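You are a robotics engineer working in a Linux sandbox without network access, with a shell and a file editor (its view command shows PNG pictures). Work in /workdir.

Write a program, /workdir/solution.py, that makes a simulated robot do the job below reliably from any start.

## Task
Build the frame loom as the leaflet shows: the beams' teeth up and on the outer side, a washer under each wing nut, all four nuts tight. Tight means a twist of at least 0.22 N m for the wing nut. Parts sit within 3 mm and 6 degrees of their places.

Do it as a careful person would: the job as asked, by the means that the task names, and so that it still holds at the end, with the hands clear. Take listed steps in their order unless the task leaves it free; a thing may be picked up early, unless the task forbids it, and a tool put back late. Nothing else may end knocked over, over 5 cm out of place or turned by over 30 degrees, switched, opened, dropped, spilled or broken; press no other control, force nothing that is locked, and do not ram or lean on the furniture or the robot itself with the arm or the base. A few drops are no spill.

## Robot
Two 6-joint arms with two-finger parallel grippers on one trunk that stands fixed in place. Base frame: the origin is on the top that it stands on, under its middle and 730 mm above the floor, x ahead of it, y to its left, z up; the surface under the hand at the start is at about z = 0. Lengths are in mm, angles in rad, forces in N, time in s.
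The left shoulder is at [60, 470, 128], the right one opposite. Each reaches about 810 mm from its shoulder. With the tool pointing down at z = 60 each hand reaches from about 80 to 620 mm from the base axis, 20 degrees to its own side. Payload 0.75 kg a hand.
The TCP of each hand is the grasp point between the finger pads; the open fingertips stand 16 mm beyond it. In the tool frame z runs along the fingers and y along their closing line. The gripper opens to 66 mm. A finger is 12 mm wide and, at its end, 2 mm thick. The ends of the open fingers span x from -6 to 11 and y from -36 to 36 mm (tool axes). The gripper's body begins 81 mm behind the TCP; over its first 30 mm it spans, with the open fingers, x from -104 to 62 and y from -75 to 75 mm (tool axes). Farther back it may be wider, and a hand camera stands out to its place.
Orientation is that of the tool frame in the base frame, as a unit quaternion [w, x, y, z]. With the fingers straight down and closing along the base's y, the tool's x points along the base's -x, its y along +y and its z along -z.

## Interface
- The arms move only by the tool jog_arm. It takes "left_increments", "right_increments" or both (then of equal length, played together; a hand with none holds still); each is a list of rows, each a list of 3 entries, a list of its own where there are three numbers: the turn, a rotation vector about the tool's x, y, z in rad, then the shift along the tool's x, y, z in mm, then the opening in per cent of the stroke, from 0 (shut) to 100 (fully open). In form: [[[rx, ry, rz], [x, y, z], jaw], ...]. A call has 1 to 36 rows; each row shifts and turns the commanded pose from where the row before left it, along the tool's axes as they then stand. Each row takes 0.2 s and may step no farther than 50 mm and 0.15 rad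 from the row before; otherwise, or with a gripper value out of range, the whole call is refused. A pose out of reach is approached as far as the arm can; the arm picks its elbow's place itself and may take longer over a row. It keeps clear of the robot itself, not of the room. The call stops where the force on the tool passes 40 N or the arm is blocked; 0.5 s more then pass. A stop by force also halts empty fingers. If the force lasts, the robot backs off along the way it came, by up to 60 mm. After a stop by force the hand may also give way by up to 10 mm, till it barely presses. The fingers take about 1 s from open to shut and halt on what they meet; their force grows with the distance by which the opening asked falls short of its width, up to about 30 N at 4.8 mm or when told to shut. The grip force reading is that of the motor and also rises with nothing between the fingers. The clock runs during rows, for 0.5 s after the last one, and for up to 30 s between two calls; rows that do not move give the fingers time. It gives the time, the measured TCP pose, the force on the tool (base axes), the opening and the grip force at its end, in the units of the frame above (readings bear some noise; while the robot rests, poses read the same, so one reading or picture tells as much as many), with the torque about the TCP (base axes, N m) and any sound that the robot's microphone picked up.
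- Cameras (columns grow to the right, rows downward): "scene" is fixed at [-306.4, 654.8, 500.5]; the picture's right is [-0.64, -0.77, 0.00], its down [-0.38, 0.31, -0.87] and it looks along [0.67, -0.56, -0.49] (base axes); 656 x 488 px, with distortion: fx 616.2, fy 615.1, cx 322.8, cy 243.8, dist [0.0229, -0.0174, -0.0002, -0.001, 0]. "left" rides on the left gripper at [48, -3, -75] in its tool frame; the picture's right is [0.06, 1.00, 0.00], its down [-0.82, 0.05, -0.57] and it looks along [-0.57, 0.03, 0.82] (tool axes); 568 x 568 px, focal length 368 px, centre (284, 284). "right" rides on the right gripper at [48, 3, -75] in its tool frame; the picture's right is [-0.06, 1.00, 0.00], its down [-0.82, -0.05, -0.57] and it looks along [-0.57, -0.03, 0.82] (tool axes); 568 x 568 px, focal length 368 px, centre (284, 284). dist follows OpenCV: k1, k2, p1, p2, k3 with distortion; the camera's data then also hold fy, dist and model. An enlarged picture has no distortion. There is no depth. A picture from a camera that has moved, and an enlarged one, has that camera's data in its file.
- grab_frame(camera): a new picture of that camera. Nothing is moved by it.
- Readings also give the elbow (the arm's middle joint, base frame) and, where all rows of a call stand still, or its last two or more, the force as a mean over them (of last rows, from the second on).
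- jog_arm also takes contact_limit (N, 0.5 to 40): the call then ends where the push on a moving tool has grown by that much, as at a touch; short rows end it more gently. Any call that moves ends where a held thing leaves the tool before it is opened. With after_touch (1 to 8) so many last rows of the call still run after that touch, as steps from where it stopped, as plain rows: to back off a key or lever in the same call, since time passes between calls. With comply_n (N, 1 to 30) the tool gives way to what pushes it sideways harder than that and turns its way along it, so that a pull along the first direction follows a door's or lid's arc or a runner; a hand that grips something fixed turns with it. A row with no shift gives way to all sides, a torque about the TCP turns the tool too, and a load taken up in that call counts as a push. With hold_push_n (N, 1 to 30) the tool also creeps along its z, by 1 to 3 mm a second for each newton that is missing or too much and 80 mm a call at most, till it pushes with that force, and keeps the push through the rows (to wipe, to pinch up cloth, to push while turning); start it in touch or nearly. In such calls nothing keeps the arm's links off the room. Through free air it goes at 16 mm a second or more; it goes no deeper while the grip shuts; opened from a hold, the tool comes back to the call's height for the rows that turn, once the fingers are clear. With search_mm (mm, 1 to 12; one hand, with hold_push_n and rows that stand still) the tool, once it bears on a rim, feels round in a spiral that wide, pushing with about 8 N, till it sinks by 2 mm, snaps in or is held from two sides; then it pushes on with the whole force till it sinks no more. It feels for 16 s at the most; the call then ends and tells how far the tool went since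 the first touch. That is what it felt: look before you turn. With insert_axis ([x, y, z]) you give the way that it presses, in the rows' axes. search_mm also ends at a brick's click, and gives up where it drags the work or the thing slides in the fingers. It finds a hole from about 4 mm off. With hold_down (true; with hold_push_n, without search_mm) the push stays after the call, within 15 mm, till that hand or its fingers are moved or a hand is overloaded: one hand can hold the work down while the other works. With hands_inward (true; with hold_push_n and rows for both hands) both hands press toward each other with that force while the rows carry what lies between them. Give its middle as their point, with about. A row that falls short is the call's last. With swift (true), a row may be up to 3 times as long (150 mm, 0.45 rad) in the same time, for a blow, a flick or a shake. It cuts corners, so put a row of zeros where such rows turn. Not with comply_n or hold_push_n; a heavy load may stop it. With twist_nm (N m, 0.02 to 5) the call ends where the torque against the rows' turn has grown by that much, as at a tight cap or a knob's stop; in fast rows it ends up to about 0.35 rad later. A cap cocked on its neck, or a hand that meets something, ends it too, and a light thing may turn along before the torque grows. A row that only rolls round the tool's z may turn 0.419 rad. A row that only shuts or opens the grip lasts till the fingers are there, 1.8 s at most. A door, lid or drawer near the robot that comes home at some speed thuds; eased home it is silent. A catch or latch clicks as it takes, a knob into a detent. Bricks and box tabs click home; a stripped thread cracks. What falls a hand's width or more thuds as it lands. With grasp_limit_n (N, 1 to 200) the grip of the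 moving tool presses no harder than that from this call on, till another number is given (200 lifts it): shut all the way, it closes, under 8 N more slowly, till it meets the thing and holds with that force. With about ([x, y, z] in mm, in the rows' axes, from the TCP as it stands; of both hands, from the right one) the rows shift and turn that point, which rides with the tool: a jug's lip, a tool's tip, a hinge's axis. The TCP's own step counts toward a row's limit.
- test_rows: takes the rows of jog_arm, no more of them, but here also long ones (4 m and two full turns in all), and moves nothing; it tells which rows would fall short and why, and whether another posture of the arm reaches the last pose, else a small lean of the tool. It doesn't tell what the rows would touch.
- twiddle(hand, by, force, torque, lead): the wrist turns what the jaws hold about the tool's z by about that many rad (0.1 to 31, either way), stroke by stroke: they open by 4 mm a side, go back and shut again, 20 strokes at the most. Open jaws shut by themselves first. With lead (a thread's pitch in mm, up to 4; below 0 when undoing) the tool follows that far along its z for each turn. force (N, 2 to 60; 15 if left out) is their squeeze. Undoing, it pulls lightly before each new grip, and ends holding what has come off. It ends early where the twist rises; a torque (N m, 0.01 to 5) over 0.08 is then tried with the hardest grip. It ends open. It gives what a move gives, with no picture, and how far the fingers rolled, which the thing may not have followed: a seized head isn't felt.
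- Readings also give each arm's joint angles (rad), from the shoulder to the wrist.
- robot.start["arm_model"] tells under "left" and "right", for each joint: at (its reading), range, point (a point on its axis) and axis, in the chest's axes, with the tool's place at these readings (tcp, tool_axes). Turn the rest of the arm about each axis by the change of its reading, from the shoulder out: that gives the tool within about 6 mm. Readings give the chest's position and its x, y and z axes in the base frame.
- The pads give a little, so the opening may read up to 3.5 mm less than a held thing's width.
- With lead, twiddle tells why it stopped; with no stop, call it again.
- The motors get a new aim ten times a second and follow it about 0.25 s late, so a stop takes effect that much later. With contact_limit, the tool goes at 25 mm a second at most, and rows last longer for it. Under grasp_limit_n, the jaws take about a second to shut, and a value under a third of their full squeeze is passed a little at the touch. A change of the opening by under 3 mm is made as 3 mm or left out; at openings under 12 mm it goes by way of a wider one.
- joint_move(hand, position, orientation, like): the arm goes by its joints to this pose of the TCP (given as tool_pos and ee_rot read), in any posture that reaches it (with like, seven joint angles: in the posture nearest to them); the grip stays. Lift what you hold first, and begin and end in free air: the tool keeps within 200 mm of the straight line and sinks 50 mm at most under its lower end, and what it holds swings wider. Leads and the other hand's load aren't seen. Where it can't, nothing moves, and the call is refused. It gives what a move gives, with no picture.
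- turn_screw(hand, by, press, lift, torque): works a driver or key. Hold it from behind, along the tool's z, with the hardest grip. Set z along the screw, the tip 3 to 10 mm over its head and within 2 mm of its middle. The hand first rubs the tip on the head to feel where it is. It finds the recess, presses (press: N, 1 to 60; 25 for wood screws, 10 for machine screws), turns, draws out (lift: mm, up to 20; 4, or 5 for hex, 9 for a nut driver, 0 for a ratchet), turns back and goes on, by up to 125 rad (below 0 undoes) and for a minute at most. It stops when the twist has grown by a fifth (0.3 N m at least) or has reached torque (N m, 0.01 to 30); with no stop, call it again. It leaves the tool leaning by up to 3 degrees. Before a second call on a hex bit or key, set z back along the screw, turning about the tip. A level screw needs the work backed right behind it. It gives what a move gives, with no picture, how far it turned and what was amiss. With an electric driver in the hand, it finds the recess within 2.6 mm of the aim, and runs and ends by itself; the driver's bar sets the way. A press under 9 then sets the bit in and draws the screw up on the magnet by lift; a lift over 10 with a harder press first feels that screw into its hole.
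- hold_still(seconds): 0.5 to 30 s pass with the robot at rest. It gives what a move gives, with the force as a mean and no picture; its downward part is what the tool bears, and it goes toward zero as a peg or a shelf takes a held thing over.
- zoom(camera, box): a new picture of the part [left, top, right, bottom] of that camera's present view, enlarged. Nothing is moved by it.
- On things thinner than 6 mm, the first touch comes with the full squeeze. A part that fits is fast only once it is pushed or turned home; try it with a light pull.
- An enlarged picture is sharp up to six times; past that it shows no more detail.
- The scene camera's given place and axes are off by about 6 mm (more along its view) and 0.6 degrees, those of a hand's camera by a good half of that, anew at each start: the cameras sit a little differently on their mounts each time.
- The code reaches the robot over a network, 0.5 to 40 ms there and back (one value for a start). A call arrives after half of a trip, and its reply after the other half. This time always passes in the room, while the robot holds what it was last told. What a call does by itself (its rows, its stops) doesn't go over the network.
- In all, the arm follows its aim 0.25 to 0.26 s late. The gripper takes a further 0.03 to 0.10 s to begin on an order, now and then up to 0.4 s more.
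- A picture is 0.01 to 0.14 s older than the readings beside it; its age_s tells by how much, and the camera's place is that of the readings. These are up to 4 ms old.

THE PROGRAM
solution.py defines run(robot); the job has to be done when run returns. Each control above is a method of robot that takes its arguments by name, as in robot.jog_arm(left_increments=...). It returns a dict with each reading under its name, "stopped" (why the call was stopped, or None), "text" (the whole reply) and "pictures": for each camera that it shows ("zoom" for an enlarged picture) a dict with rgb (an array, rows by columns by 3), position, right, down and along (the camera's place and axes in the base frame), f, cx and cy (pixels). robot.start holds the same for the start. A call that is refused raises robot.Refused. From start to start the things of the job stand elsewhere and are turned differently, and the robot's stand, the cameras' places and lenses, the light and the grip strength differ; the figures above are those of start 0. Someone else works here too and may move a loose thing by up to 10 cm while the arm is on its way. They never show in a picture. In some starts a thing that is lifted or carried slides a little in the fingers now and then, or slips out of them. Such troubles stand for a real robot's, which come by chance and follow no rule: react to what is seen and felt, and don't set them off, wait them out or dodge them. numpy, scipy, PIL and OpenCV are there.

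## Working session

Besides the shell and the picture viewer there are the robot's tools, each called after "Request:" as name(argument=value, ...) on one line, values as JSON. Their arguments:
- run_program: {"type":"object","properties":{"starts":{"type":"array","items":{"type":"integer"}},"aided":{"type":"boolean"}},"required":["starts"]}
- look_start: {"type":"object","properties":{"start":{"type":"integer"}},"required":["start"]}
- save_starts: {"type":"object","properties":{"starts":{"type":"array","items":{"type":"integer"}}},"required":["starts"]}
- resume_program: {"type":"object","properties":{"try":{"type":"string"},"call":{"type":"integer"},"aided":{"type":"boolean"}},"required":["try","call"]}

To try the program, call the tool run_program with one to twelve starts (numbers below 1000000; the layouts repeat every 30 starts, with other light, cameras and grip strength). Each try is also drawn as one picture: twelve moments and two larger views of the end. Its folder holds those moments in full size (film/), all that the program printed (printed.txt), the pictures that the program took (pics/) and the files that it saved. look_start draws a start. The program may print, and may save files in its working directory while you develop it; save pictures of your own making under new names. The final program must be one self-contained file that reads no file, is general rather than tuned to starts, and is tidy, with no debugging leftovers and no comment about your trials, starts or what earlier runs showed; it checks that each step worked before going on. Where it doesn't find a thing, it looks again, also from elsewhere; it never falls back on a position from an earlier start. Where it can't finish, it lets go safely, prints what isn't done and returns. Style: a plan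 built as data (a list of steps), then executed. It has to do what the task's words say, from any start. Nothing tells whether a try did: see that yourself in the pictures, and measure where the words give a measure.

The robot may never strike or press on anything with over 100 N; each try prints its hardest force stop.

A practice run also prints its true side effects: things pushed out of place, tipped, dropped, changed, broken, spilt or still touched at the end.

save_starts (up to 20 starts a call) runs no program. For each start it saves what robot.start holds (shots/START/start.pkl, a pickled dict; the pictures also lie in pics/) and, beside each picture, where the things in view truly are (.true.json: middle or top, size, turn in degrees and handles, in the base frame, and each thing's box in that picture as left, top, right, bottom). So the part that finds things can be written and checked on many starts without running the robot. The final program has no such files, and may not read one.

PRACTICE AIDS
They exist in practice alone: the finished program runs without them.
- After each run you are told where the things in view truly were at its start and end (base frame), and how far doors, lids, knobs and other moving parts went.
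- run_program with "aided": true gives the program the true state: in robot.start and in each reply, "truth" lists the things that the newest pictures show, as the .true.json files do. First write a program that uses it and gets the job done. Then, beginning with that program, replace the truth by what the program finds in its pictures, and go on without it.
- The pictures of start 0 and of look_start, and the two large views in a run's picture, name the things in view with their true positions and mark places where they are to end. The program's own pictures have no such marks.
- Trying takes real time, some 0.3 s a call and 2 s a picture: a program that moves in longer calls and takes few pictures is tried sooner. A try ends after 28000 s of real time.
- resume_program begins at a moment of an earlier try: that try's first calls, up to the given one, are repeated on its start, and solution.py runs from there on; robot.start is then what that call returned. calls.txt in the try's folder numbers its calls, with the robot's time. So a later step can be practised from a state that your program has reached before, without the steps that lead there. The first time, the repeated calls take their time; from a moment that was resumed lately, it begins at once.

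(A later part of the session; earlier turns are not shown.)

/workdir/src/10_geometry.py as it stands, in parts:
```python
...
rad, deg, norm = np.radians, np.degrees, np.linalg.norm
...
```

View /workdir/tmp/a.jpg

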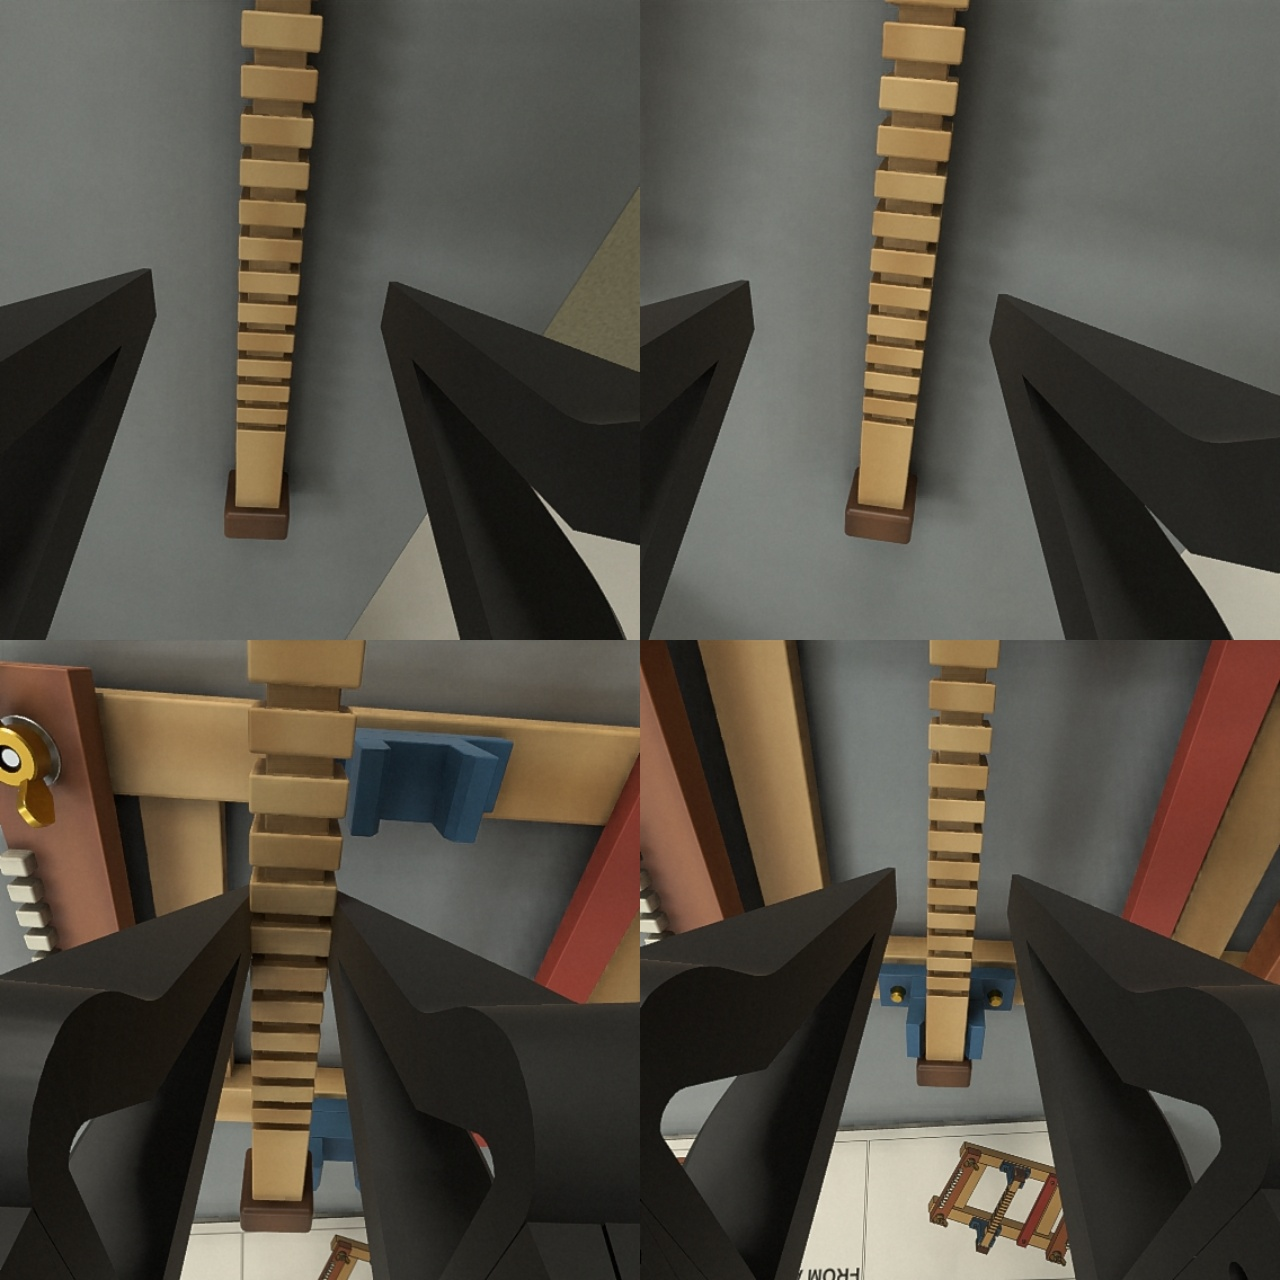

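Request:
run_program(starts=[129,130,131,132,193,194,165,166,167,198,169,170])

```text
start 129: the program ran to its end; ended at 1718 s after 1279 calls; force stops 0; side effects: none; picture: runs/055_start129/film.png
truly, at the start (base frame, mm): loom frame middle [404.0, 103.0, 23.0], turned -93.0 degrees; warp beam middle [379.0, 294.0, 12.0], turned -92.0 degrees; warp beam middle [407.0, 374.0, 12.0], turned -88.0 degrees; washer middle [296.0, -119.0, 17.0], turned 87.0 degrees; washer middle [340.0, -121.0, 17.0], turned 87.0 degrees; washer middle [384.0, -123.0, 17.0], turned 87.0 degrees; washer middle [428.0, -126.0, 17.0], turned 87.0 degrees; heddle block middle [166.0, 201.0, 20.0], turned 33.0 degrees; heddle block middle [193.0, 37.0, 20.0], turned -93.0 degrees; heddle bar middle [392.0, 486.0, 12.0], turned -96.0 degrees; lease stick middle [243.0, 198.0, 5.0], turned 2.0 degrees; wing nut middle [264.0, 93.0, 6.0], turned 9.0 degrees; wing nut middle [392.0, -197.0, 15.0], turned -69.0 degrees; wing nut middle [194.0, -88.0, 7.0], turned -17.0 degrees; wing nut middle [532.0, -190.0, 7.0], turned -7.0 degrees; parts board middle [361.0, -154.0, 8.0], turned -93.0 degrees
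truly, at the end (base frame, mm): loom frame middle [380.0, 271.0, 23.0], turned -97.0 degrees; warp beam middle [396.0, 400.0, 31.0], turned 83.0 degrees; warp beam middle [364.0, 142.0, 31.0], turned -97.0 degrees; washer middle [447.0, 132.0, 37.0], turned -10.0 degrees; heddle block middle [293.0, 256.0, 40.0], turned 83.0 degrees; heddle block middle [461.0, 235.0, 40.0], turned 83.0 degrees; heddle bar middle [375.0, 247.0, 52.0], turned -97.0 degrees; lease stick middle [387.0, 330.0, 25.0], turned 83.0 degrees; wing nut middle [448.0, 131.0, 46.0], turned 55.0 degrees; wing nut middle [480.0, 389.0, 47.0], turned 86.0 degrees; wing nut middle [311.0, 410.0, 47.0], turned -4.0 degrees; wing nut middle [279.0, 152.0, 47.0], turned 27.0 degrees; kit box left lid wing middle [259.0, -546.0, 2.0], turned to 0.0 degrees (shut 90.0, open 0.0); kit box lid flap middle [370.0, -458.0, 2.0], turned to 0.0 degrees (shut 90.0, open 0.0); kit box lid middle [370.0, -549.0, 2.0], turned to 0.0 degrees (shut 90.0, open 0.0); kit box left back ear middle [249.0, -646.0, 2.0], turned to 0.0 degrees (shut 90.0, open 0.0)
truly, parts that move: kit box lid flap turns from 90 (shut) to 0 (open) degrees: 0 at the start, 0 to 0 on the way, 0 at the end; kit box left lid wing turns from 90 (shut) to 0 (open) degrees: 0 at the start, 0 to 0 on the way, 0 at the end; kit box lid turns from 90 (shut) to 0 (open) degrees: 0 at the start, 0 to 0 on the way, 0 at the end; kit box left back ear turns from 90 (shut) to 0 (open) degrees: 0 at the start, 0 to 0 on the way, 0 at the end
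wing nut 1: stopped in row 2 (right hand): the held thing left the tool; the commanded pose is now the measured one
wing nut 2: the wing nut does not lie as it seemed to
wing nut 3: the wing nut does not lie as it seemed to
wing nut 4: the wing nut is not where it was
wing nut 4: the wing nut is not where it was
The loom is built.

start 130: the program ran to its end; ended at 1524 s after 1151 calls; force stops 0; side effects: none; picture: runs/055_start130/film.png
truly, at the start (base frame, mm): loom frame middle [396.0, 110.0, 23.0], turned -88.0 degrees; warp beam middle [423.0, 305.0, 12.0], turned -87.0 degrees; warp beam middle [458.0, 381.0, 12.0], turned -95.0 degrees; washer middle [344.0, -106.0, 17.0], turned 95.0 degrees; washer middle [388.0, -102.0, 17.0], turned 95.0 degrees; washer middle [432.0, -99.0, 17.0], turned 95.0 degrees; washer middle [476.0, -95.0, 17.0], turned 95.0 degrees; heddle block middle [116.0, 139.0, 20.0], turned -4.0 degrees; heddle block middle [214.0, -39.0, 20.0], turned 30.0 degrees; heddle bar middle [333.0, 474.0, 12.0], turned -69.0 degrees; lease stick middle [193.0, 159.0, 5.0], turned -169.0 degrees; wing nut middle [256.0, 88.0, 7.0], turned -111.0 degrees; wing nut middle [243.0, -136.0, 7.0], turned -45.0 degrees; wing nut middle [269.0, -247.0, 7.0], turned -105.0 degrees; parts board middle [413.0, -132.0, 8.0], turned -85.0 degrees; leaflet middle [625.0, 23.0, 133.0], turned -89.0 degrees
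truly, at the end (base frame, mm): loom frame middle [367.0, 261.0, 23.0], turned -91.0 degrees; warp beam middle [369.0, 390.0, 31.0], turned 89.0 degrees; warp beam middle [365.0, 131.0, 31.0], turned -91.0 degrees; washer middle [454.0, 389.0, 37.0], turned -31.0 degrees; washer middle [284.0, 392.0, 37.0], turned 22.0 degrees; washer middle [449.0, 130.0, 37.0], turned -1.0 degrees; washer middle [280.0, 132.0, 37.0], turned -30.0 degrees; heddle block middle [281.0, 237.0, 40.0], turned -91.0 degrees; heddle block middle [452.0, 234.0, 40.0], turned 89.0 degrees; heddle bar middle [366.0, 236.0, 52.0], turned -91.0 degrees; lease stick middle [368.0, 320.0, 25.0], turned -91.0 degrees; wing nut middle [284.0, 392.0, 46.0], turned -31.0 degrees; wing nut middle [454.0, 389.0, 47.0], turned 90.0 degrees; wing nut middle [450.0, 129.0, 46.0], turned 57.0 degrees; wing nut middle [280.0, 132.0, 46.0], turned 29.0 degrees; kit box left lid wing middle [260.0, -546.0, 2.0], turned to 0.0 degrees (shut 90.0, open 0.0)
truly, parts that move: kit box lid flap turns from 90 (shut) to 0 (open) degrees: 0 at the start, 0 to 0 on the way, 0 at the end; kit box lid turns from 90 (shut) to 0 (open) degrees: 0 at the start, 0 to 0 on the way, 0 at the end; kit box left lid wing turns from 90 (shut) to 0 (open) degrees: 0 at the start, 0 to 0 on the way, 0 at the end
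wing nut 3: the wing nut does not lie as it seemed to
The loom is built.

start 131: the program ran to its end; ended at 1601 s after 1211 calls; force stops 0; side effects: none; picture: runs/055_start131/film.png
truly, at the start (base frame, mm): loom frame middle [383.0, 100.0, 23.0], turned -87.0 degrees; warp beam middle [310.0, 315.0, 12.0], turned -84.0 degrees; warp beam middle [379.0, 392.0, 12.0], turned -90.0 degrees; washer middle [347.0, -132.0, 17.0], turned 88.0 degrees; washer middle [391.0, -134.0, 17.0], turned 88.0 degrees; washer middle [435.0, -135.0, 17.0], turned 88.0 degrees; washer middle [479.0, -137.0, 17.0], turned 88.0 degrees; heddle block middle [161.0, -113.0, 20.0], turned -170.0 degrees; heddle block middle [659.0, -179.0, 20.0], turned 110.0 degrees; heddle bar middle [431.0, 453.0, 12.0], turned 91.0 degrees; lease stick middle [138.0, 84.0, 5.0], turned 159.0 degrees; wing nut middle [491.0, -176.0, 15.0], turned 44.0 degrees; wing nut middle [292.0, -180.0, 7.0], turned -119.0 degrees; wing nut middle [495.0, -286.0, 7.0], turned 154.0 degrees; wing nut middle [377.0, -77.0, 7.0], turned -13.0 degrees; parts board middle [412.0, -166.0, 8.0], turned -92.0 degrees
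truly, at the end (base frame, mm): loom frame middle [317.0, 195.0, 23.0], turned -103.0 degrees; warp beam middle [346.0, 322.0, 31.0], turned 77.0 degrees; warp beam middle [288.0, 69.0, 31.0], turned -103.0 degrees; washer middle [205.0, 87.0, 37.0], turned -44.0 degrees; washer middle [371.0, 50.0, 37.0], turned -38.0 degrees; heddle block middle [229.0, 190.0, 40.0], turned 77.0 degrees; heddle block middle [394.0, 152.0, 40.0], turned -103.0 degrees; heddle bar middle [311.0, 170.0, 52.0], turned 77.0 degrees; lease stick middle [331.0, 253.0, 25.0], turned -103.0 degrees; wing nut middle [205.0, 87.0, 47.0], turned 19.0 degrees; wing nut middle [429.0, 303.0, 46.0], turned 47.0 degrees; wing nut middle [371.0, 49.0, 47.0], turned -130.0 degrees; wing nut middle [263.0, 341.0, 47.0], turned -39.0 degrees; kit box left lid wing middle [259.0, -546.0, 2.0], turned to 0.0 degrees (shut 90.0, open 0.0); kit box lid flap middle [370.0, -458.0, 2.0], turned to 0.0 degrees (shut 90.0, open 0.0); kit box lid middle [370.0, -549.0, 2.0], turned to 0.0 degrees (shut 90.0, open 0.0)
truly, parts that move: kit box left lid wing turns from 90 (shut) to 0 (open) degrees: 0 at the start, 0 to 0 on the way, 0 at the end; kit box right lid wing turns from 90 (shut) to 0 (open) degrees: 0 at the start, 0 to 0 on the way, 0 at the end; kit box lid flap turns from 90 (shut) to 0 (open) degrees: 0 at the start, 0 to 0 on the way, 0 at the end; kit box lid turns from 90 (shut) to 0 (open) degrees: 0 at the start, 0 to 0 on the way, 0 at the end
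wing nut 1: the wing nut does not lie as it seemed to
The loom is built.

start 132: the program ran to its end; ended at 1715 s after 1287 calls; force stops 0; side effects: none; picture: runs/055_start132/film.png
truly, at the start (base frame, mm): loom frame middle [374.0, 100.0, 23.0], turned -94.0 degrees; warp beam middle [401.0, 311.0, 12.0], turned -92.0 degrees; warp beam middle [370.0, 376.0, 12.0], turned -92.0 degrees; washer middle [358.0, -116.0, 17.0], turned 92.0 degrees; washer middle [402.0, -114.0, 17.0], turned 92.0 degrees; washer middle [446.0, -113.0, 17.0], turned 92.0 degrees; washer middle [490.0, -111.0, 17.0], turned 92.0 degrees; heddle block middle [153.0, -4.0, 20.0], turned 31.0 degrees; heddle block middle [235.0, -208.0, 20.0], turned 98.0 degrees; heddle bar middle [303.0, 441.0, 12.0], turned -84.0 degrees; lease stick middle [192.0, 217.0, 5.0], turned 8.0 degrees; wing nut middle [175.0, -91.0, 7.0], turned -167.0 degrees; wing nut middle [357.0, -257.0, 7.0], turned 99.0 degrees; wing nut middle [523.0, -161.0, 7.0], turned -174.0 degrees; wing nut middle [186.0, -159.0, 7.0], turned 156.0 degrees; parts board middle [425.0, -146.0, 8.0], turned -88.0 degrees
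truly, at the end (base frame, mm): loom frame middle [338.0, 209.0, 23.0], turned -96.0 degrees; warp beam middle [351.0, 339.0, 31.0], turned 84.0 degrees; warp beam middle [325.0, 80.0, 31.0], turned -96.0 degrees; washer middle [436.0, 330.0, 37.0], turned 137.0 degrees; washer middle [267.0, 347.0, 37.0], turned -156.0 degrees; washer middle [240.0, 89.0, 37.0], turned -34.0 degrees; washer middle [409.0, 72.0, 37.0], turned 82.0 degrees; heddle block middle [251.0, 193.0, 40.0], turned 84.0 degrees; heddle block middle [420.0, 176.0, 40.0], turned -96.0 degrees; heddle bar middle [334.0, 185.0, 52.0], turned -96.0 degrees; lease stick middle [345.0, 269.0, 25.0], turned 84.0 degrees; wing nut middle [267.0, 347.0, 47.0], turned 147.0 degrees; wing nut middle [240.0, 89.0, 47.0], turned -155.0 degrees; wing nut middle [409.0, 71.0, 46.0], turned -155.0 degrees; wing nut middle [436.0, 330.0, 46.0], turned 55.0 degrees; kit box left lid wing middle [260.0, -546.0, 2.0], turned to 0.0 degrees (shut 90.0, open 0.0)
truly, parts that move: kit box left lid wing turns from 90 (shut) to 0 (open) degrees: 0 at the start, 0 to 0 on the way, 0 at the end; kit box right lid wing turns from 90 (shut) to 0 (open) degrees: 0 at the start, 0 to 0 on the way, 0 at the end; kit box lid flap turns from 90 (shut) to 0 (open) degrees: 0 at the start, 0 to 0 on the way, 0 at the end; kit box lid turns from 90 (shut) to 0 (open) degrees: 0 at the start, 0 to 0 on the way, 0 at the end
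wing nut 2: the wing nut does not lie as it seemed to
wing nut 3: the fingers missed the wing nut
wing nut 4: the fingers missed the wing nut
wing nut 4: the fingers missed the wing nut
wing nut 4: the wing nut does not lie as it seemed to
wing nut 4: the wing nut does not lie as it seemed to
The loom is built.

start 193: the program ran to its end; ended at 1752 s after 1324 calls; force stops 0; side effects: none; picture: runs/055_start193/film.png
truly, at the start (base frame, mm): loom frame middle [363.0, 79.0, 23.0], turned -88.0 degrees; warp beam middle [330.0, 305.0, 12.0], turned 79.0 degrees; warp beam middle [390.0, 371.0, 12.0], turned -90.0 degrees; washer middle [344.0, -128.0, 17.0], turned 90.0 degrees; washer middle [388.0, -128.0, 17.0], turned 90.0 degrees; washer middle [432.0, -128.0, 17.0], turned 90.0 degrees; washer middle [476.0, -128.0, 17.0], turned 90.0 degrees; heddle block middle [257.0, -172.0, 20.0], turned -163.0 degrees; heddle block middle [328.0, -315.0, 20.0], turned -93.0 degrees; heddle bar middle [384.0, 431.0, 12.0], turned -94.0 degrees; wing nut middle [289.0, -238.0, 7.0], turned -35.0 degrees; wing nut middle [199.0, -59.0, 7.0], turned 22.0 degrees; wing nut middle [536.0, -183.0, 7.0], turned -18.0 degrees; parts board middle [410.0, -160.0, 8.0], turned -90.0 degrees; leaflet middle [622.0, 69.0, 133.0], turned -94.0 degrees; kit box lid flap middle [370.0, -458.0, 2.0], turned to 0.0 degrees (shut 90.0, open 0.0)
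truly, at the end (base frame, mm): loom frame middle [288.0, 178.0, 23.0], turned -103.0 degrees; warp beam middle [316.0, 306.0, 31.0], turned 77.0 degrees; warp beam middle [259.0, 52.0, 31.0], turned -103.0 degrees; washer middle [176.0, 70.0, 37.0], turned -45.0 degrees; washer middle [341.0, 33.0, 37.0], turned -75.0 degrees; heddle block middle [199.0, 173.0, 40.0], turned -103.0 degrees; heddle block middle [365.0, 135.0, 40.0], turned 77.0 degrees; heddle bar middle [281.0, 155.0, 52.0], turned -103.0 degrees; lease stick middle [301.0, 237.0, 25.0], turned -103.0 degrees; wing nut middle [234.0, 324.0, 47.0], turned -37.0 degrees; wing nut middle [176.0, 71.0, 46.0], turned 13.0 degrees; wing nut middle [399.0, 286.0, 47.0], turned -38.0 degrees; wing nut middle [342.0, 33.0, 47.0], turned 33.0 degrees; kit box left lid wing middle [259.0, -546.0, 2.0], turned to 0.0 degrees (shut 90.0, open 0.0); kit box lid flap middle [370.0, -458.0, 2.0], turned to 0.0 degrees (shut 90.0, open 0.0); kit box lid middle [370.0, -549.0, 2.0], turned to 0.0 degrees (shut 90.0, open 0.0)
truly, parts that move: kit box lid flap turns from 90 (shut) to 0 (open) degrees: 0 at the start, 0 to 0 on the way, 0 at the end; kit box left lid wing turns from 90 (shut) to 0 (open) degrees: 0 at the start, 0 to 0 on the way, 0 at the end; kit box lid turns from 90 (shut) to 0 (open) degrees: 0 at the start, 0 to 0 on the way, 0 at the end
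wing nut 1: the wing nut is not where it was
wing nut 3: the wing nut does not lie as it seemed to
wing nut 3: there is no room to take the wing nut
wing nut 4: the wing nut does not lie as it seemed to
The loom is built.

start 194: the program ran to its end; ended at 1783 s after 1298 calls; force stops 0; side effects: none; picture: runs/055_start194/film.png
truly, at the start (base frame, mm): loom frame middle [396.0, 214.0, 23.0], turned -88.0 degrees; warp beam middle [402.0, 407.0, 12.0], turned -93.0 degrees; warp beam middle [257.0, 570.0, 12.0], turned 90.0 degrees; washer middle [352.0, -18.0, 17.0], turned 81.0 degrees; washer middle [395.0, -25.0, 17.0], turned 81.0 degrees; washer middle [439.0, -31.0, 17.0], turned 81.0 degrees; washer middle [482.0, -38.0, 17.0], turned 81.0 degrees; heddle block middle [133.0, 0.0, 20.0], turned 62.0 degrees; heddle block middle [264.0, 155.0, 20.0], turned 88.0 degrees; heddle bar middle [336.0, 482.0, 12.0], turned -79.0 degrees; lease stick middle [132.0, 282.0, 5.0], turned -47.0 degrees; wing nut middle [248.0, -140.0, 7.0], turned 28.0 degrees; wing nut middle [473.0, -93.0, 15.0], turned -129.0 degrees; wing nut middle [486.0, -180.0, 7.0], turned 27.0 degrees; wing nut middle [226.0, 28.0, 7.0], turned -169.0 degrees; parts board middle [412.0, -60.0, 8.0], turned -99.0 degrees
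truly, at the end (base frame, mm): loom frame middle [383.0, 258.0, 23.0], turned -91.0 degrees; warp beam middle [385.0, 388.0, 31.0], turned 89.0 degrees; warp beam middle [380.0, 129.0, 31.0], turned -91.0 degrees; washer middle [300.0, 390.0, 37.0], turned -151.0 degrees; washer middle [470.0, 387.0, 37.0], turned -31.0 degrees; washer middle [296.0, 130.0, 37.0], turned 149.0 degrees; washer middle [465.0, 127.0, 37.0], turned -133.0 degrees; heddle block middle [467.0, 232.0, 40.0], turned -91.0 degrees; heddle block middle [297.0, 235.0, 40.0], turned -91.0 degrees; heddle bar middle [381.0, 234.0, 52.0], turned -91.0 degrees; lease stick middle [383.0, 318.0, 25.0], turned -91.0 degrees; wing nut middle [295.0, 130.0, 46.0], turned -152.0 degrees; wing nut middle [470.0, 387.0, 47.0], turned 90.0 degrees; wing nut middle [465.0, 127.0, 47.0], turned -119.0 degrees; wing nut middle [300.0, 390.0, 47.0], turned 2.0 degrees; kit box left lid wing middle [259.0, -446.0, 2.0], turned to 0.0 degrees (shut 90.0, open 0.0)
truly, parts that move: kit box lid turns from 90 (shut) to 0 (open) degrees: 0 at the start, 0 to 0 on the way, 0 at the end; kit box left lid wing turns from 90 (shut) to 0 (open) degrees: 0 at the start, 0 to 0 on the way, 0 at the end; kit box lid flap turns from 90 (shut) to 0 (open) degrees: 0 at the start, 0 to 0 on the way, 0 at the end; kit box back wall turns from 90 (shut) to 0 (open) degrees: -0 at the start, -0 to -0 on the way, -0 at the end
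first warp beam: the warp beam is not where it was
wing nut 1: there is no room to take the wing nut
wing nut 4: the wing nut does not lie as it seemed to
wing nut 4: stopped in row 14 (left hand): the held thing left the tool; the commanded pose is now the measured one
wing nut 4: the wing nut does not lie as it seemed to
lease stick: stopped in row 2 (left hand): the held thing left the tool; the commanded pose is now the measured one
The loom is built.

start 165: the program ran to its end; ended at 1628 s after 1211 calls; force stops 0; side effects: none; picture: runs/055_start165/film.png
truly, at the start (base frame, mm): loom frame middle [293.0, 152.0, 23.0], turned -84.0 degrees; warp beam middle [337.0, 359.0, 12.0], turned 86.0 degrees; warp beam middle [428.0, 422.0, 12.0], turned -86.0 degrees; washer middle [299.0, -84.0, 17.0], turned 98.0 degrees; washer middle [343.0, -78.0, 17.0], turned 98.0 degrees; washer middle [387.0, -72.0, 17.0], turned 98.0 degrees; washer middle [430.0, -66.0, 17.0], turned 98.0 degrees; heddle block middle [402.0, -230.0, 20.0], turned -152.0 degrees; heddle block middle [131.0, -214.0, 20.0], turned -164.0 degrees; heddle bar middle [406.0, 508.0, 12.0], turned -106.0 degrees; lease stick middle [64.0, 169.0, 5.0], turned 5.0 degrees; wing nut middle [278.0, -152.0, 7.0], turned -110.0 degrees; wing nut middle [463.0, -128.0, 9.0], turned -86.0 degrees; wing nut middle [153.0, -147.0, 7.0], turned 83.0 degrees; wing nut middle [401.0, -115.0, 15.0], turned 108.0 degrees; parts board middle [369.0, -107.0, 8.0], turned -82.0 degrees
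truly, at the end (base frame, mm): loom frame middle [279.0, 156.0, 23.0], turned -78.0 degrees; warp beam middle [252.0, 283.0, 31.0], turned 102.0 degrees; warp beam middle [306.0, 29.0, 31.0], turned -78.0 degrees; washer middle [170.0, 266.0, 37.0], turned -138.0 degrees; washer middle [336.0, 300.0, 37.0], turned 162.0 degrees; washer middle [223.0, 12.0, 37.0], turned -48.0 degrees; washer middle [388.0, 46.0, 37.0], turned 102.0 degrees; heddle block middle [368.0, 149.0, 40.0], turned -78.0 degrees; heddle block middle [201.0, 114.0, 40.0], turned -78.0 degrees; heddle bar middle [283.0, 132.0, 52.0], turned -78.0 degrees; lease stick middle [267.0, 215.0, 25.0], turned 102.0 degrees; wing nut middle [336.0, 301.0, 47.0], turned -17.0 degrees; wing nut middle [389.0, 46.0, 47.0], turned -134.0 degrees; wing nut middle [222.0, 11.0, 46.0], turned 12.0 degrees; wing nut middle [170.0, 266.0, 46.0], turned -45.0 degrees; kit box left lid wing middle [209.0, -496.0, 2.0], turned to 0.0 degrees (shut 90.0, open 0.0)
truly, parts that move: kit box lid flap turns from 90 (shut) to 0 (open) degrees: 0 at the start, 0 to 0 on the way, 0 at the end; kit box left lid wing turns from 90 (shut) to 0 (open) degrees: 0 at the start, 0 to 0 on the way, 0 at the end; kit box back wall turns from 90 (shut) to 0 (open) degrees: -0 at the start, -0 to -0 on the way, -0 at the end
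wing nut 4: the wing nut does not lie as it seemed to
The loom is built.

start 166: the program ran to its end; ended at 1587 s after 1210 calls; force stops 0; side effects: none; picture: runs/055_start166/film.png
truly, at the start (base frame, mm): loom frame middle [348.0, 164.0, 23.0], turned -81.0 degrees; warp beam middle [339.0, 369.0, 12.0], turned -89.0 degrees; warp beam middle [377.0, 435.0, 12.0], turned -83.0 degrees; washer middle [314.0, -107.0, 17.0], turned 82.0 degrees; washer middle [358.0, -113.0, 17.0], turned 82.0 degrees; washer middle [402.0, -119.0, 17.0], turned 82.0 degrees; washer middle [445.0, -124.0, 17.0], turned 82.0 degrees; heddle block middle [239.0, -37.0, 20.0], turned -13.0 degrees; heddle block middle [87.0, 57.0, 20.0], turned -19.0 degrees; heddle bar middle [385.0, 542.0, 12.0], turned 111.0 degrees; lease stick middle [135.0, 278.0, 5.0], turned -139.0 degrees; wing nut middle [211.0, -155.0, 7.0], turned 19.0 degrees; wing nut middle [129.0, -120.0, 7.0], turned -27.0 degrees; wing nut middle [315.0, -68.0, 9.0], turned -2.0 degrees; wing nut middle [94.0, -86.0, 7.0], turned 173.0 degrees; leaflet middle [584.0, 145.0, 133.0], turned -90.0 degrees
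truly, at the end (base frame, mm): loom frame middle [314.0, 201.0, 23.0], turned -97.0 degrees; warp beam middle [330.0, 330.0, 31.0], turned 83.0 degrees; warp beam middle [297.0, 72.0, 31.0], turned -97.0 degrees; washer middle [213.0, 83.0, 37.0], turned -40.0 degrees; washer middle [381.0, 61.0, 37.0], turned -8.0 degrees; heddle block middle [226.0, 187.0, 40.0], turned 82.0 degrees; heddle block middle [395.0, 164.0, 40.0], turned 82.0 degrees; heddle bar middle [310.0, 176.0, 52.0], turned 82.0 degrees; lease stick middle [321.0, 260.0, 25.0], turned -98.0 degrees; wing nut middle [415.0, 318.0, 47.0], turned -96.0 degrees; wing nut middle [212.0, 83.0, 46.0], turned 19.0 degrees; wing nut middle [381.0, 61.0, 47.0], turned 55.0 degrees; wing nut middle [246.0, 340.0, 46.0], turned 136.0 degrees; kit box left lid wing middle [209.0, -496.0, 2.0], turned to 0.0 degrees (shut 90.0, open 0.0); kit box lid middle [320.0, -499.0, 2.0], turned to 0.0 degrees (shut 90.0, open 0.0); kit box lid flap middle [320.0, -408.0, 2.0], turned to 0.0 degrees (shut 90.0, open 0.0)
truly, parts that move: kit box lid flap turns from 90 (shut) to 0 (open) degrees: 0 at the start, 0 to 0 on the way, 0 at the end; kit box left lid wing turns from 90 (shut) to 0 (open) degrees: 0 at the start, 0 to 0 on the way, 0 at the end; kit box lid turns from 90 (shut) to 0 (open) degrees: 0 at the start, 0 to 0 on the way, 0 at the end; kit box back wall turns from 90 (shut) to 0 (open) degrees: -0 at the start, -0 to -0 on the way, -0 at the end
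wing nut 4: the wing nut does not lie as it seemed to
wing nut 4: the wing nut does not lie as it seemed to
The loom is built.

start 167: the program ran to its end; ended at 1675 s after 1295 calls; force stops 0; side effects: none; picture: runs/055_start167/film.png
truly, at the start (base frame, mm): loom frame middle [393.0, 123.0, 23.0], turned -92.0 degrees; warp beam middle [390.0, 309.0, 12.0], turned -90.0 degrees; warp beam middle [395.0, 361.0, 12.0], turned -88.0 degrees; washer middle [272.0, -139.0, 17.0], turned 115.0 degrees; washer middle [312.0, -121.0, 17.0], turned 115.0 degrees; washer middle [352.0, -102.0, 17.0], turned 115.0 degrees; washer middle [392.0, -84.0, 17.0], turned 115.0 degrees; heddle block middle [176.0, -38.0, 20.0], turned -152.0 degrees; heddle block middle [218.0, 98.0, 20.0], turned 60.0 degrees; heddle bar middle [353.0, 460.0, 12.0], turned 69.0 degrees; lease stick middle [195.0, 296.0, 5.0], turned -138.0 degrees; wing nut middle [152.0, 48.0, 7.0], turned 118.0 degrees; wing nut middle [543.0, -195.0, 7.0], turned 107.0 degrees; wing nut middle [185.0, -236.0, 7.0], turned 168.0 degrees; wing nut middle [429.0, -272.0, 7.0], turned 30.0 degrees; parts board middle [345.0, -140.0, 8.0], turned -65.0 degrees
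truly, at the end (base frame, mm): loom frame middle [359.0, 240.0, 23.0], turned -95.0 degrees; warp beam middle [371.0, 370.0, 31.0], turned 85.0 degrees; warp beam middle [347.0, 111.0, 31.0], turned -95.0 degrees; washer middle [287.0, 378.0, 37.0], turned 23.0 degrees; washer middle [455.0, 362.0, 37.0], turned -22.0 degrees; washer middle [262.0, 119.0, 37.0], turned 149.0 degrees; washer middle [431.0, 103.0, 37.0], turned 88.0 degrees; heddle block middle [441.0, 207.0, 40.0], turned 85.0 degrees; heddle block middle [272.0, 223.0, 40.0], turned -95.0 degrees; heddle bar middle [356.0, 216.0, 52.0], turned 85.0 degrees; lease stick middle [365.0, 299.0, 25.0], turned 85.0 degrees; wing nut middle [287.0, 378.0, 46.0], turned 144.0 degrees; wing nut middle [432.0, 103.0, 46.0], turned -126.0 degrees; wing nut middle [456.0, 362.0, 46.0], turned -85.0 degrees; wing nut middle [262.0, 119.0, 46.0], turned -155.0 degrees; kit box left lid wing middle [260.0, -546.0, 2.0], turned to 0.0 degrees (shut 90.0, open 0.0)
truly, parts that move: kit box left lid wing turns from 90 (shut) to 0 (open) degrees: 0 at the start, 0 to 0 on the way, 0 at the end; kit box lid flap turns from 90 (shut) to 0 (open) degrees: 0 at the start, 0 to 0 on the way, 0 at the end; kit box lid turns from 90 (shut) to 0 (open) degrees: 0 at the start, 0 to 0 on the way, 0 at the end
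wing nut 3: the wing nut does not lie as it seemed to
wing nut 4: the fingers missed the wing nut on its bolt
The loom is built.

start 198: the program ran to its end; ended at 1589 s after 1193 calls; force stops 0; side effects: none; picture: runs/055_start198/film.png
truly, at the start (base frame, mm): loom frame middle [397.0, 94.0, 23.0], turned -98.0 degrees; warp beam middle [343.0, 337.0, 12.0], turned -97.0 degrees; warp beam middle [490.0, 398.0, 12.0], turned 179.0 degrees; washer middle [277.0, -125.0, 17.0], turned 84.0 degrees; washer middle [321.0, -130.0, 17.0], turned 84.0 degrees; washer middle [365.0, -134.0, 17.0], turned 84.0 degrees; washer middle [409.0, -139.0, 17.0], turned 84.0 degrees; heddle block middle [163.0, -25.0, 20.0], turned -22.0 degrees; heddle block middle [228.0, 25.0, 20.0], turned -176.0 degrees; heddle bar middle [313.0, 472.0, 12.0], turned 75.0 degrees; lease stick middle [205.0, 189.0, 5.0], turned -4.0 degrees; wing nut middle [571.0, -198.0, 7.0], turned -62.0 degrees; wing nut middle [197.0, 93.0, 16.0], turned -140.0 degrees; wing nut middle [447.0, -288.0, 7.0], turned -35.0 degrees; wing nut middle [529.0, -274.0, 7.0], turned -29.0 degrees; parts board middle [340.0, -164.0, 8.0], turned -96.0 degrees
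truly, at the end (base frame, mm): loom frame middle [365.0, 248.0, 23.0], turned -88.0 degrees; warp beam middle [361.0, 377.0, 31.0], turned 92.0 degrees; warp beam middle [369.0, 118.0, 31.0], turned -88.0 degrees; washer middle [454.0, 121.0, 37.0], turned 123.0 degrees; heddle block middle [451.0, 226.0, 40.0], turned -88.0 degrees; heddle block middle [281.0, 220.0, 40.0], turned -88.0 degrees; heddle bar middle [365.0, 223.0, 52.0], turned 92.0 degrees; lease stick middle [363.0, 308.0, 25.0], turned 92.0 degrees; wing nut middle [445.0, 381.0, 46.0], turned 62.0 degrees; wing nut middle [275.0, 375.0, 47.0], turned 157.0 degrees; wing nut middle [284.0, 115.0, 46.0], turned 31.0 degrees; wing nut middle [454.0, 121.0, 47.0], turned -115.0 degrees; kit box left lid wing middle [260.0, -546.0, 2.0], turned to 0.0 degrees (shut 90.0, open 0.0); kit box lid flap middle [370.0, -458.0, 2.0], turned to 0.0 degrees (shut 90.0, open 0.0); kit box lid middle [370.0, -549.0, 2.0], turned to 0.0 degrees (shut 90.0, open 0.0); kit box left back ear middle [249.0, -646.0, 2.0], turned to 0.0 degrees (shut 90.0, open 0.0)
truly, parts that move: kit box lid flap turns from 90 (shut) to 0 (open) degrees: 0 at the start, 0 to 0 on the way, 0 at the end; kit box left lid wing turns from 90 (shut) to 0 (open) degrees: 0 at the start, 0 to 0 on the way, 0 at the end; kit box lid turns from 90 (shut) to 0 (open) degrees: 0 at the start, 0 to 0 on the way, 0 at the end; kit box left back ear turns from 90 (shut) to 0 (open) degrees: 0 at the start, 0 to 0 on the way, 0 at the end
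second warp beam: the warp beam is not where it was
The loom is built.

start 169: the program ran to its end; ended at 1738 s after 1342 calls; force stops 0; side effects: none; picture: runs/055_start169/film.png
truly, at the start (base frame, mm): loom frame middle [394.0, 126.0, 23.0], turned -89.0 degrees; warp beam middle [390.0, 309.0, 12.0], turned -90.0 degrees; warp beam middle [198.0, 203.0, 12.0], turned 3.0 degrees; washer middle [318.0, -129.0, 17.0], turned 100.0 degrees; washer middle [362.0, -121.0, 17.0], turned 100.0 degrees; washer middle [405.0, -113.0, 17.0], turned 100.0 degrees; washer middle [448.0, -105.0, 17.0], turned 100.0 degrees; heddle block middle [235.0, -140.0, 20.0], turned 45.0 degrees; heddle bar middle [500.0, 469.0, 12.0], turned 66.0 degrees; lease stick middle [265.0, 400.0, 5.0], turned 75.0 degrees; wing nut middle [226.0, -254.0, 7.0], turned -36.0 degrees; wing nut middle [352.0, -238.0, 7.0], turned 173.0 degrees; wing nut middle [333.0, -84.0, 9.0], turned -107.0 degrees; wing nut middle [196.0, -52.0, 7.0], turned 31.0 degrees; parts board middle [389.0, -149.0, 8.0], turned -80.0 degrees; leaflet middle [624.0, 125.0, 133.0], turned -94.0 degrees
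truly, at the end (base frame, mm): loom frame middle [354.0, 223.0, 23.0], turned -94.0 degrees; warp beam middle [362.0, 352.0, 31.0], turned 86.0 degrees; warp beam middle [344.0, 94.0, 31.0], turned -94.0 degrees; washer middle [260.0, 99.0, 37.0], turned 146.0 degrees; washer middle [447.0, 346.0, 37.0], turned -34.0 degrees; washer middle [429.0, 87.0, 37.0], turned 146.0 degrees; heddle block middle [436.0, 191.0, 40.0], turned 86.0 degrees; heddle block middle [267.0, 203.0, 40.0], turned -94.0 degrees; heddle bar middle [350.0, 197.0, 52.0], turned 86.0 degrees; lease stick middle [358.0, 283.0, 25.0], turned -94.0 degrees; wing nut middle [260.0, 99.0, 47.0], turned 27.0 degrees; wing nut middle [429.0, 87.0, 46.0], turned 64.0 degrees; wing nut middle [278.0, 358.0, 46.0], turned 147.0 degrees; wing nut middle [448.0, 346.0, 46.0], turned -128.0 degrees; kit box left lid wing middle [259.0, -546.0, 2.0], turned to 0.0 degrees (shut 90.0, open 0.0); kit box lid flap middle [370.0, -458.0, 2.0], turned to 0.0 degrees (shut 90.0, open 0.0)
truly, parts that move: kit box lid flap turns from 90 (shut) to 0 (open) degrees: 0 at the start, 0 to 0 on the way, 0 at the end; kit box lid turns from 90 (shut) to 0 (open) degrees: 0 at the start, 0 to 0 on the way, 0 at the end; kit box left lid wing turns from 90 (shut) to 0 (open) degrees: 0 at the start, 0 to 0 on the way, 0 at the end
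washer 1: the washer does not sit in its place
wing nut 4: stopped in row 1 (right hand): the held thing left the tool; the commanded pose is now the measured one
wing nut 4: the wing nut is not where it was
The loom is built.

start 170: the program ran to its end; ended at 1753 s after 1343 calls; force stops 0; side effects: none; picture: runs/055_start170/film.png
truly, at the start (base frame, mm): loom frame middle [416.0, 133.0, 23.0], turned -92.0 degrees; warp beam middle [345.0, 480.0, 12.0], turned 83.0 degrees; warp beam middle [372.0, 367.0, 12.0], turned -88.0 degrees; washer middle [335.0, -72.0, 17.0], turned 81.0 degrees; washer middle [378.0, -80.0, 17.0], turned 81.0 degrees; washer middle [421.0, -87.0, 17.0], turned 81.0 degrees; washer middle [465.0, -94.0, 17.0], turned 81.0 degrees; heddle block middle [110.0, 54.0, 20.0], turned 142.0 degrees; heddle block middle [259.0, 10.0, 20.0], turned -146.0 degrees; heddle bar middle [412.0, 421.0, 12.0], turned -92.0 degrees; lease stick middle [157.0, 272.0, 5.0], turned 99.0 degrees; wing nut middle [192.0, -233.0, 7.0], turned -50.0 degrees; wing nut middle [237.0, -108.0, 7.0], turned 24.0 degrees; wing nut middle [197.0, -142.0, 7.0], turned -98.0 degrees; wing nut middle [438.0, -176.0, 15.0], turned -45.0 degrees; parts board middle [394.0, -115.0, 8.0], turned -99.0 degrees
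truly, at the end (base frame, mm): loom frame middle [365.0, 243.0, 23.0], turned -95.0 degrees; warp beam middle [354.0, 114.0, 31.0], turned -95.0 degrees; warp beam middle [377.0, 373.0, 31.0], turned 85.0 degrees; washer middle [269.0, 122.0, 37.0], turned -35.0 degrees; washer middle [462.0, 365.0, 37.0], turned 146.0 degrees; washer middle [292.0, 381.0, 37.0], turned -157.0 degrees; washer middle [438.0, 106.0, 37.0], turned -65.0 degrees; heddle block middle [448.0, 210.0, 40.0], turned -95.0 degrees; heddle block middle [278.0, 226.0, 40.0], turned 85.0 degrees; heddle bar middle [363.0, 219.0, 52.0], turned -95.0 degrees; lease stick middle [371.0, 303.0, 25.0], turned -95.0 degrees; wing nut middle [438.0, 106.0, 47.0], turned -122.0 degrees; wing nut middle [293.0, 381.0, 47.0], turned 177.0 degrees; wing nut middle [269.0, 122.0, 47.0], turned 26.0 degrees; wing nut middle [462.0, 365.0, 47.0], turned -94.0 degrees; kit box left lid wing middle [260.0, -546.0, 2.0], turned to 0.0 degrees (shut 90.0, open 0.0)
truly, parts that move: kit box right lid wing turns from 90 (shut) to 0 (open) degrees: 0 at the start, 0 to 0 on the way, 0 at the end; kit box lid flap turns from 90 (shut) to 0 (open) degrees: 0 at the start, 0 to 0 on the way, 0 at the end; kit box lid turns from 90 (shut) to 0 (open) degrees: 0 at the start, 0 to 0 on the way, 0 at the end; kit box left lid wing turns from 90 (shut) to 0 (open) degrees: 0 at the start, 0 to 0 on the way, 0 at the end
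first warp beam: stopped in row 1 (left hand): the held thing left the tool; the commanded pose is now the measured one
wing nut 3: the wing nut is not where it was
wing nut 3: the wing nut does not lie as it seemed to
wing nut 4: the wing nut does not lie as it seemed to
heddle bar: stopped in row 1 (left hand): the held thing left the tool; the commanded pose is now the measured one
The loom is built.
```

```bash
cd /workdir; cat > tmp/endcheck.py <<'E'
import numpy as np
D={
129:dict(f=(380,271,-97),beam=[(396,400,31),(364,142,31)],block=[(293,256,40),(461,235,40)],bar=[(375,247,52)],stick=[(387,330,25)],nut=[(448,131,46),(480,389,47),(311,410,47),(279,152,47)]),
130:dict(f=(367,261,-91),beam=[(369,390,31),(365,131,31)],block=[(281,237,40),(452,234,40)],bar=[(366,236,52)],stick=[(368,320,25)],nut=[(284,392,46),(454,389,47),(450,129,46),(280,132,46)]),
131:dict(f=(317,195,-103),beam=[(346,322,31),(288,69,31)],block=[(229,190,40),(394,152,40)],bar=[(311,170,52)],stick=[(331,253,25)],nut=[(205,87,47),(429,303,46),(371,49,47),(263,341,47)]),
132:dict(f=(338,209,-96),beam=[(351,339,31),(325,80,31)],block=[(251,193,40),(420,176,40)],bar=[(334,185,52)],stick=[(345,269,25)],nut=[(267,347,47),(240,89,47),(409,71,46),(436,330,46)]),
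193:dict(f=(288,178,-103),beam=[(316,306,31),(259,52,31)],block=[(199,173,40),(365,135,40)],bar=[(281,155,52)],stick=[(301,237,25)],nut=[(234,324,47),(176,71,46),(399,286,47),(342,33,47)]),
194:dict(f=(383,258,-91),beam=[(385,388,31),(380,129,31)],block=[(467,232,40),(297,235,40)],bar=[(381,234,52)],stick=[(383,318,25)],nut=[(295,130,46),(470,387,47),(465,127,47),(300,390,47)]),
165:dict(f=(279,156,-78),beam=[(252,283,31),(306,29,31)],block=[(368,149,40),(201,114,40)],bar=[(283,132,52)],stick=[(267,215,25)],nut=[(336,301,47),(389,46,47),(222,11,46),(170,266,46)]),
166:dict(f=(314,201,-97.4),beam=[(330,330,31),(297,72,31)],block=[(226,187,40),(395,164,40)],bar=[(310,176,52)],stick=[(321,260,25)],nut=[(415,318,47),(212,83,46),(381,61,47),(246,340,46)]),
167:dict(f=(359,240,-95),beam=[(371,370,31),(347,111,31)],block=[(441,207,40),(272,223,40)],bar=[(356,216,52)],stick=[(365,299,25)],nut=[(287,378,46),(432,103,46),(456,362,46),(262,119,46)]),
198:dict(f=(365,248,-88),beam=[(361,377,31),(369,118,31)],block=[(451,226,40),(281,220,40)],bar=[(365,223,52)],stick=[(363,308,25)],nut=[(445,381,46),(275,375,47),(284,115,46),(454,121,47)]),
169:dict(f=(354,223,-94),beam=[(362,352,31),(344,94,31)],block=[(436,191,40),(267,203,40)],bar=[(350,197,52)],stick=[(358,283,25)],nut=[(260,99,47),(429,87,46),(278,358,46),(448,346,46)]),
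170:dict(f=(365,243,-95),beam=[(354,114,31),(377,373,31)],block=[(448,210,40),(278,226,40)],bar=[(363,219,52)],stick=[(371,303,25)],nut=[(438,106,47),(293,381,47),(269,122,47),(462,365,47)]),
}
W=dict(beam=[(130,0),(-130,0)],block=[(25,85),(25,-85)],bar=[(25,0)],stick=[(-60,0)],nut=[(a,b) for a in(130,-130) for b in(85,-85)])
for s,d in D.items():
    x,y,a=d['f'];a=np.radians(a);R=np.array([[np.cos(a),np.sin(a)],[-np.sin(a),np.cos(a)]])
    print(s,{k:round(max(min(np.linalg.norm(R@(np.array(p[:2])-(x,y))-w) for p in d[k]) for w in W[k]),1) for k in W})
E
python3 tmp/endcheck.py
python3 - <<'E'
import cv2,numpy as np,glob
ims=[]
for s in (129,130,131,132,193,194,165,166,167,198,169,170):
    p=sorted(glob.glob('/workdir/runs/055_start%d/film/*.png'%s))[-1]
    im=cv2.imread(p);im=cv2.resize(im,(492,366));cv2.putText(im,str(s),(5,20),0,.7,(0,255,255),2);ims.append(im)
cv2.imwrite('/workdir/tmp/a.jpg',np.vstack([np.hstack(ims[i:i+3]) for i in range(0,12,3)]))
E
```

```text
129 {'beam': np.float64(0.2), 'block': np.float64(0.9), 'bar': np.float64(2.1), 'stick': np.float64(0.6), 'nut': np.float64(0.9)}
130 {'beam': np.float64(1.0), 'block': np.float64(0.8), 'bar': np.float64(0.6), 'stick': np.float64(1.0), 'nut': np.float64(0.6)}
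131 {'beam': np.float64(0.7), 'block': np.float64(0.5), 'bar': np.float64(0.7), 'stick': np.float64(0.7), 'nut': np.float64(0.5)}
132 {'beam': np.float64(0.9), 'block': np.float64(0.8), 'bar': np.float64(1.6), 'stick': np.float64(0.8), 'nut': np.float64(0.6)}
193 {'beam': np.float64(1.8), 'block': np.float64(0.6), 'bar': np.float64(1.9), 'stick': np.float64(0.7), 'nut': np.float64(1.2)}
194 {'beam': np.float64(1.2), 'block': np.float64(0.8), 'bar': np.float64(1.9), 'stick': np.float64(1.0), 'nut': np.float64(0.9)}
165 {'beam': np.float64(0.2), 'block': np.float64(0.7), 'bar': np.float64(1.3), 'stick': np.float64(0.6), 'nut': np.float64(1.3)}
166 {'beam': np.float64(0.7), 'block': np.float64(1.3), 'bar': np.float64(0.8), 'stick': np.float64(0.9), 'nut': np.float64(1.0)}
167 {'beam': np.float64(0.8), 'block': np.float64(0.8), 'bar': np.float64(1.2), 'stick': np.float64(1.1), 'nut': np.float64(1.7)}
198 {'beam': np.float64(1.1), 'block': np.float64(0.2), 'bar': np.float64(0.9), 'stick': np.float64(0.1), 'nut': np.float64(0.6)}
169 {'beam': np.float64(1.3), 'block': np.float64(1.5), 'bar': np.float64(2.5), 'stick': np.float64(0.2), 'nut': np.float64(0.8)}
170 {'beam': np.float64(0.8), 'block': np.float64(0.9), 'bar': np.float64(0.9), 'stick': np.float64(0.8), 'nut': np.float64(1.7)}
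```

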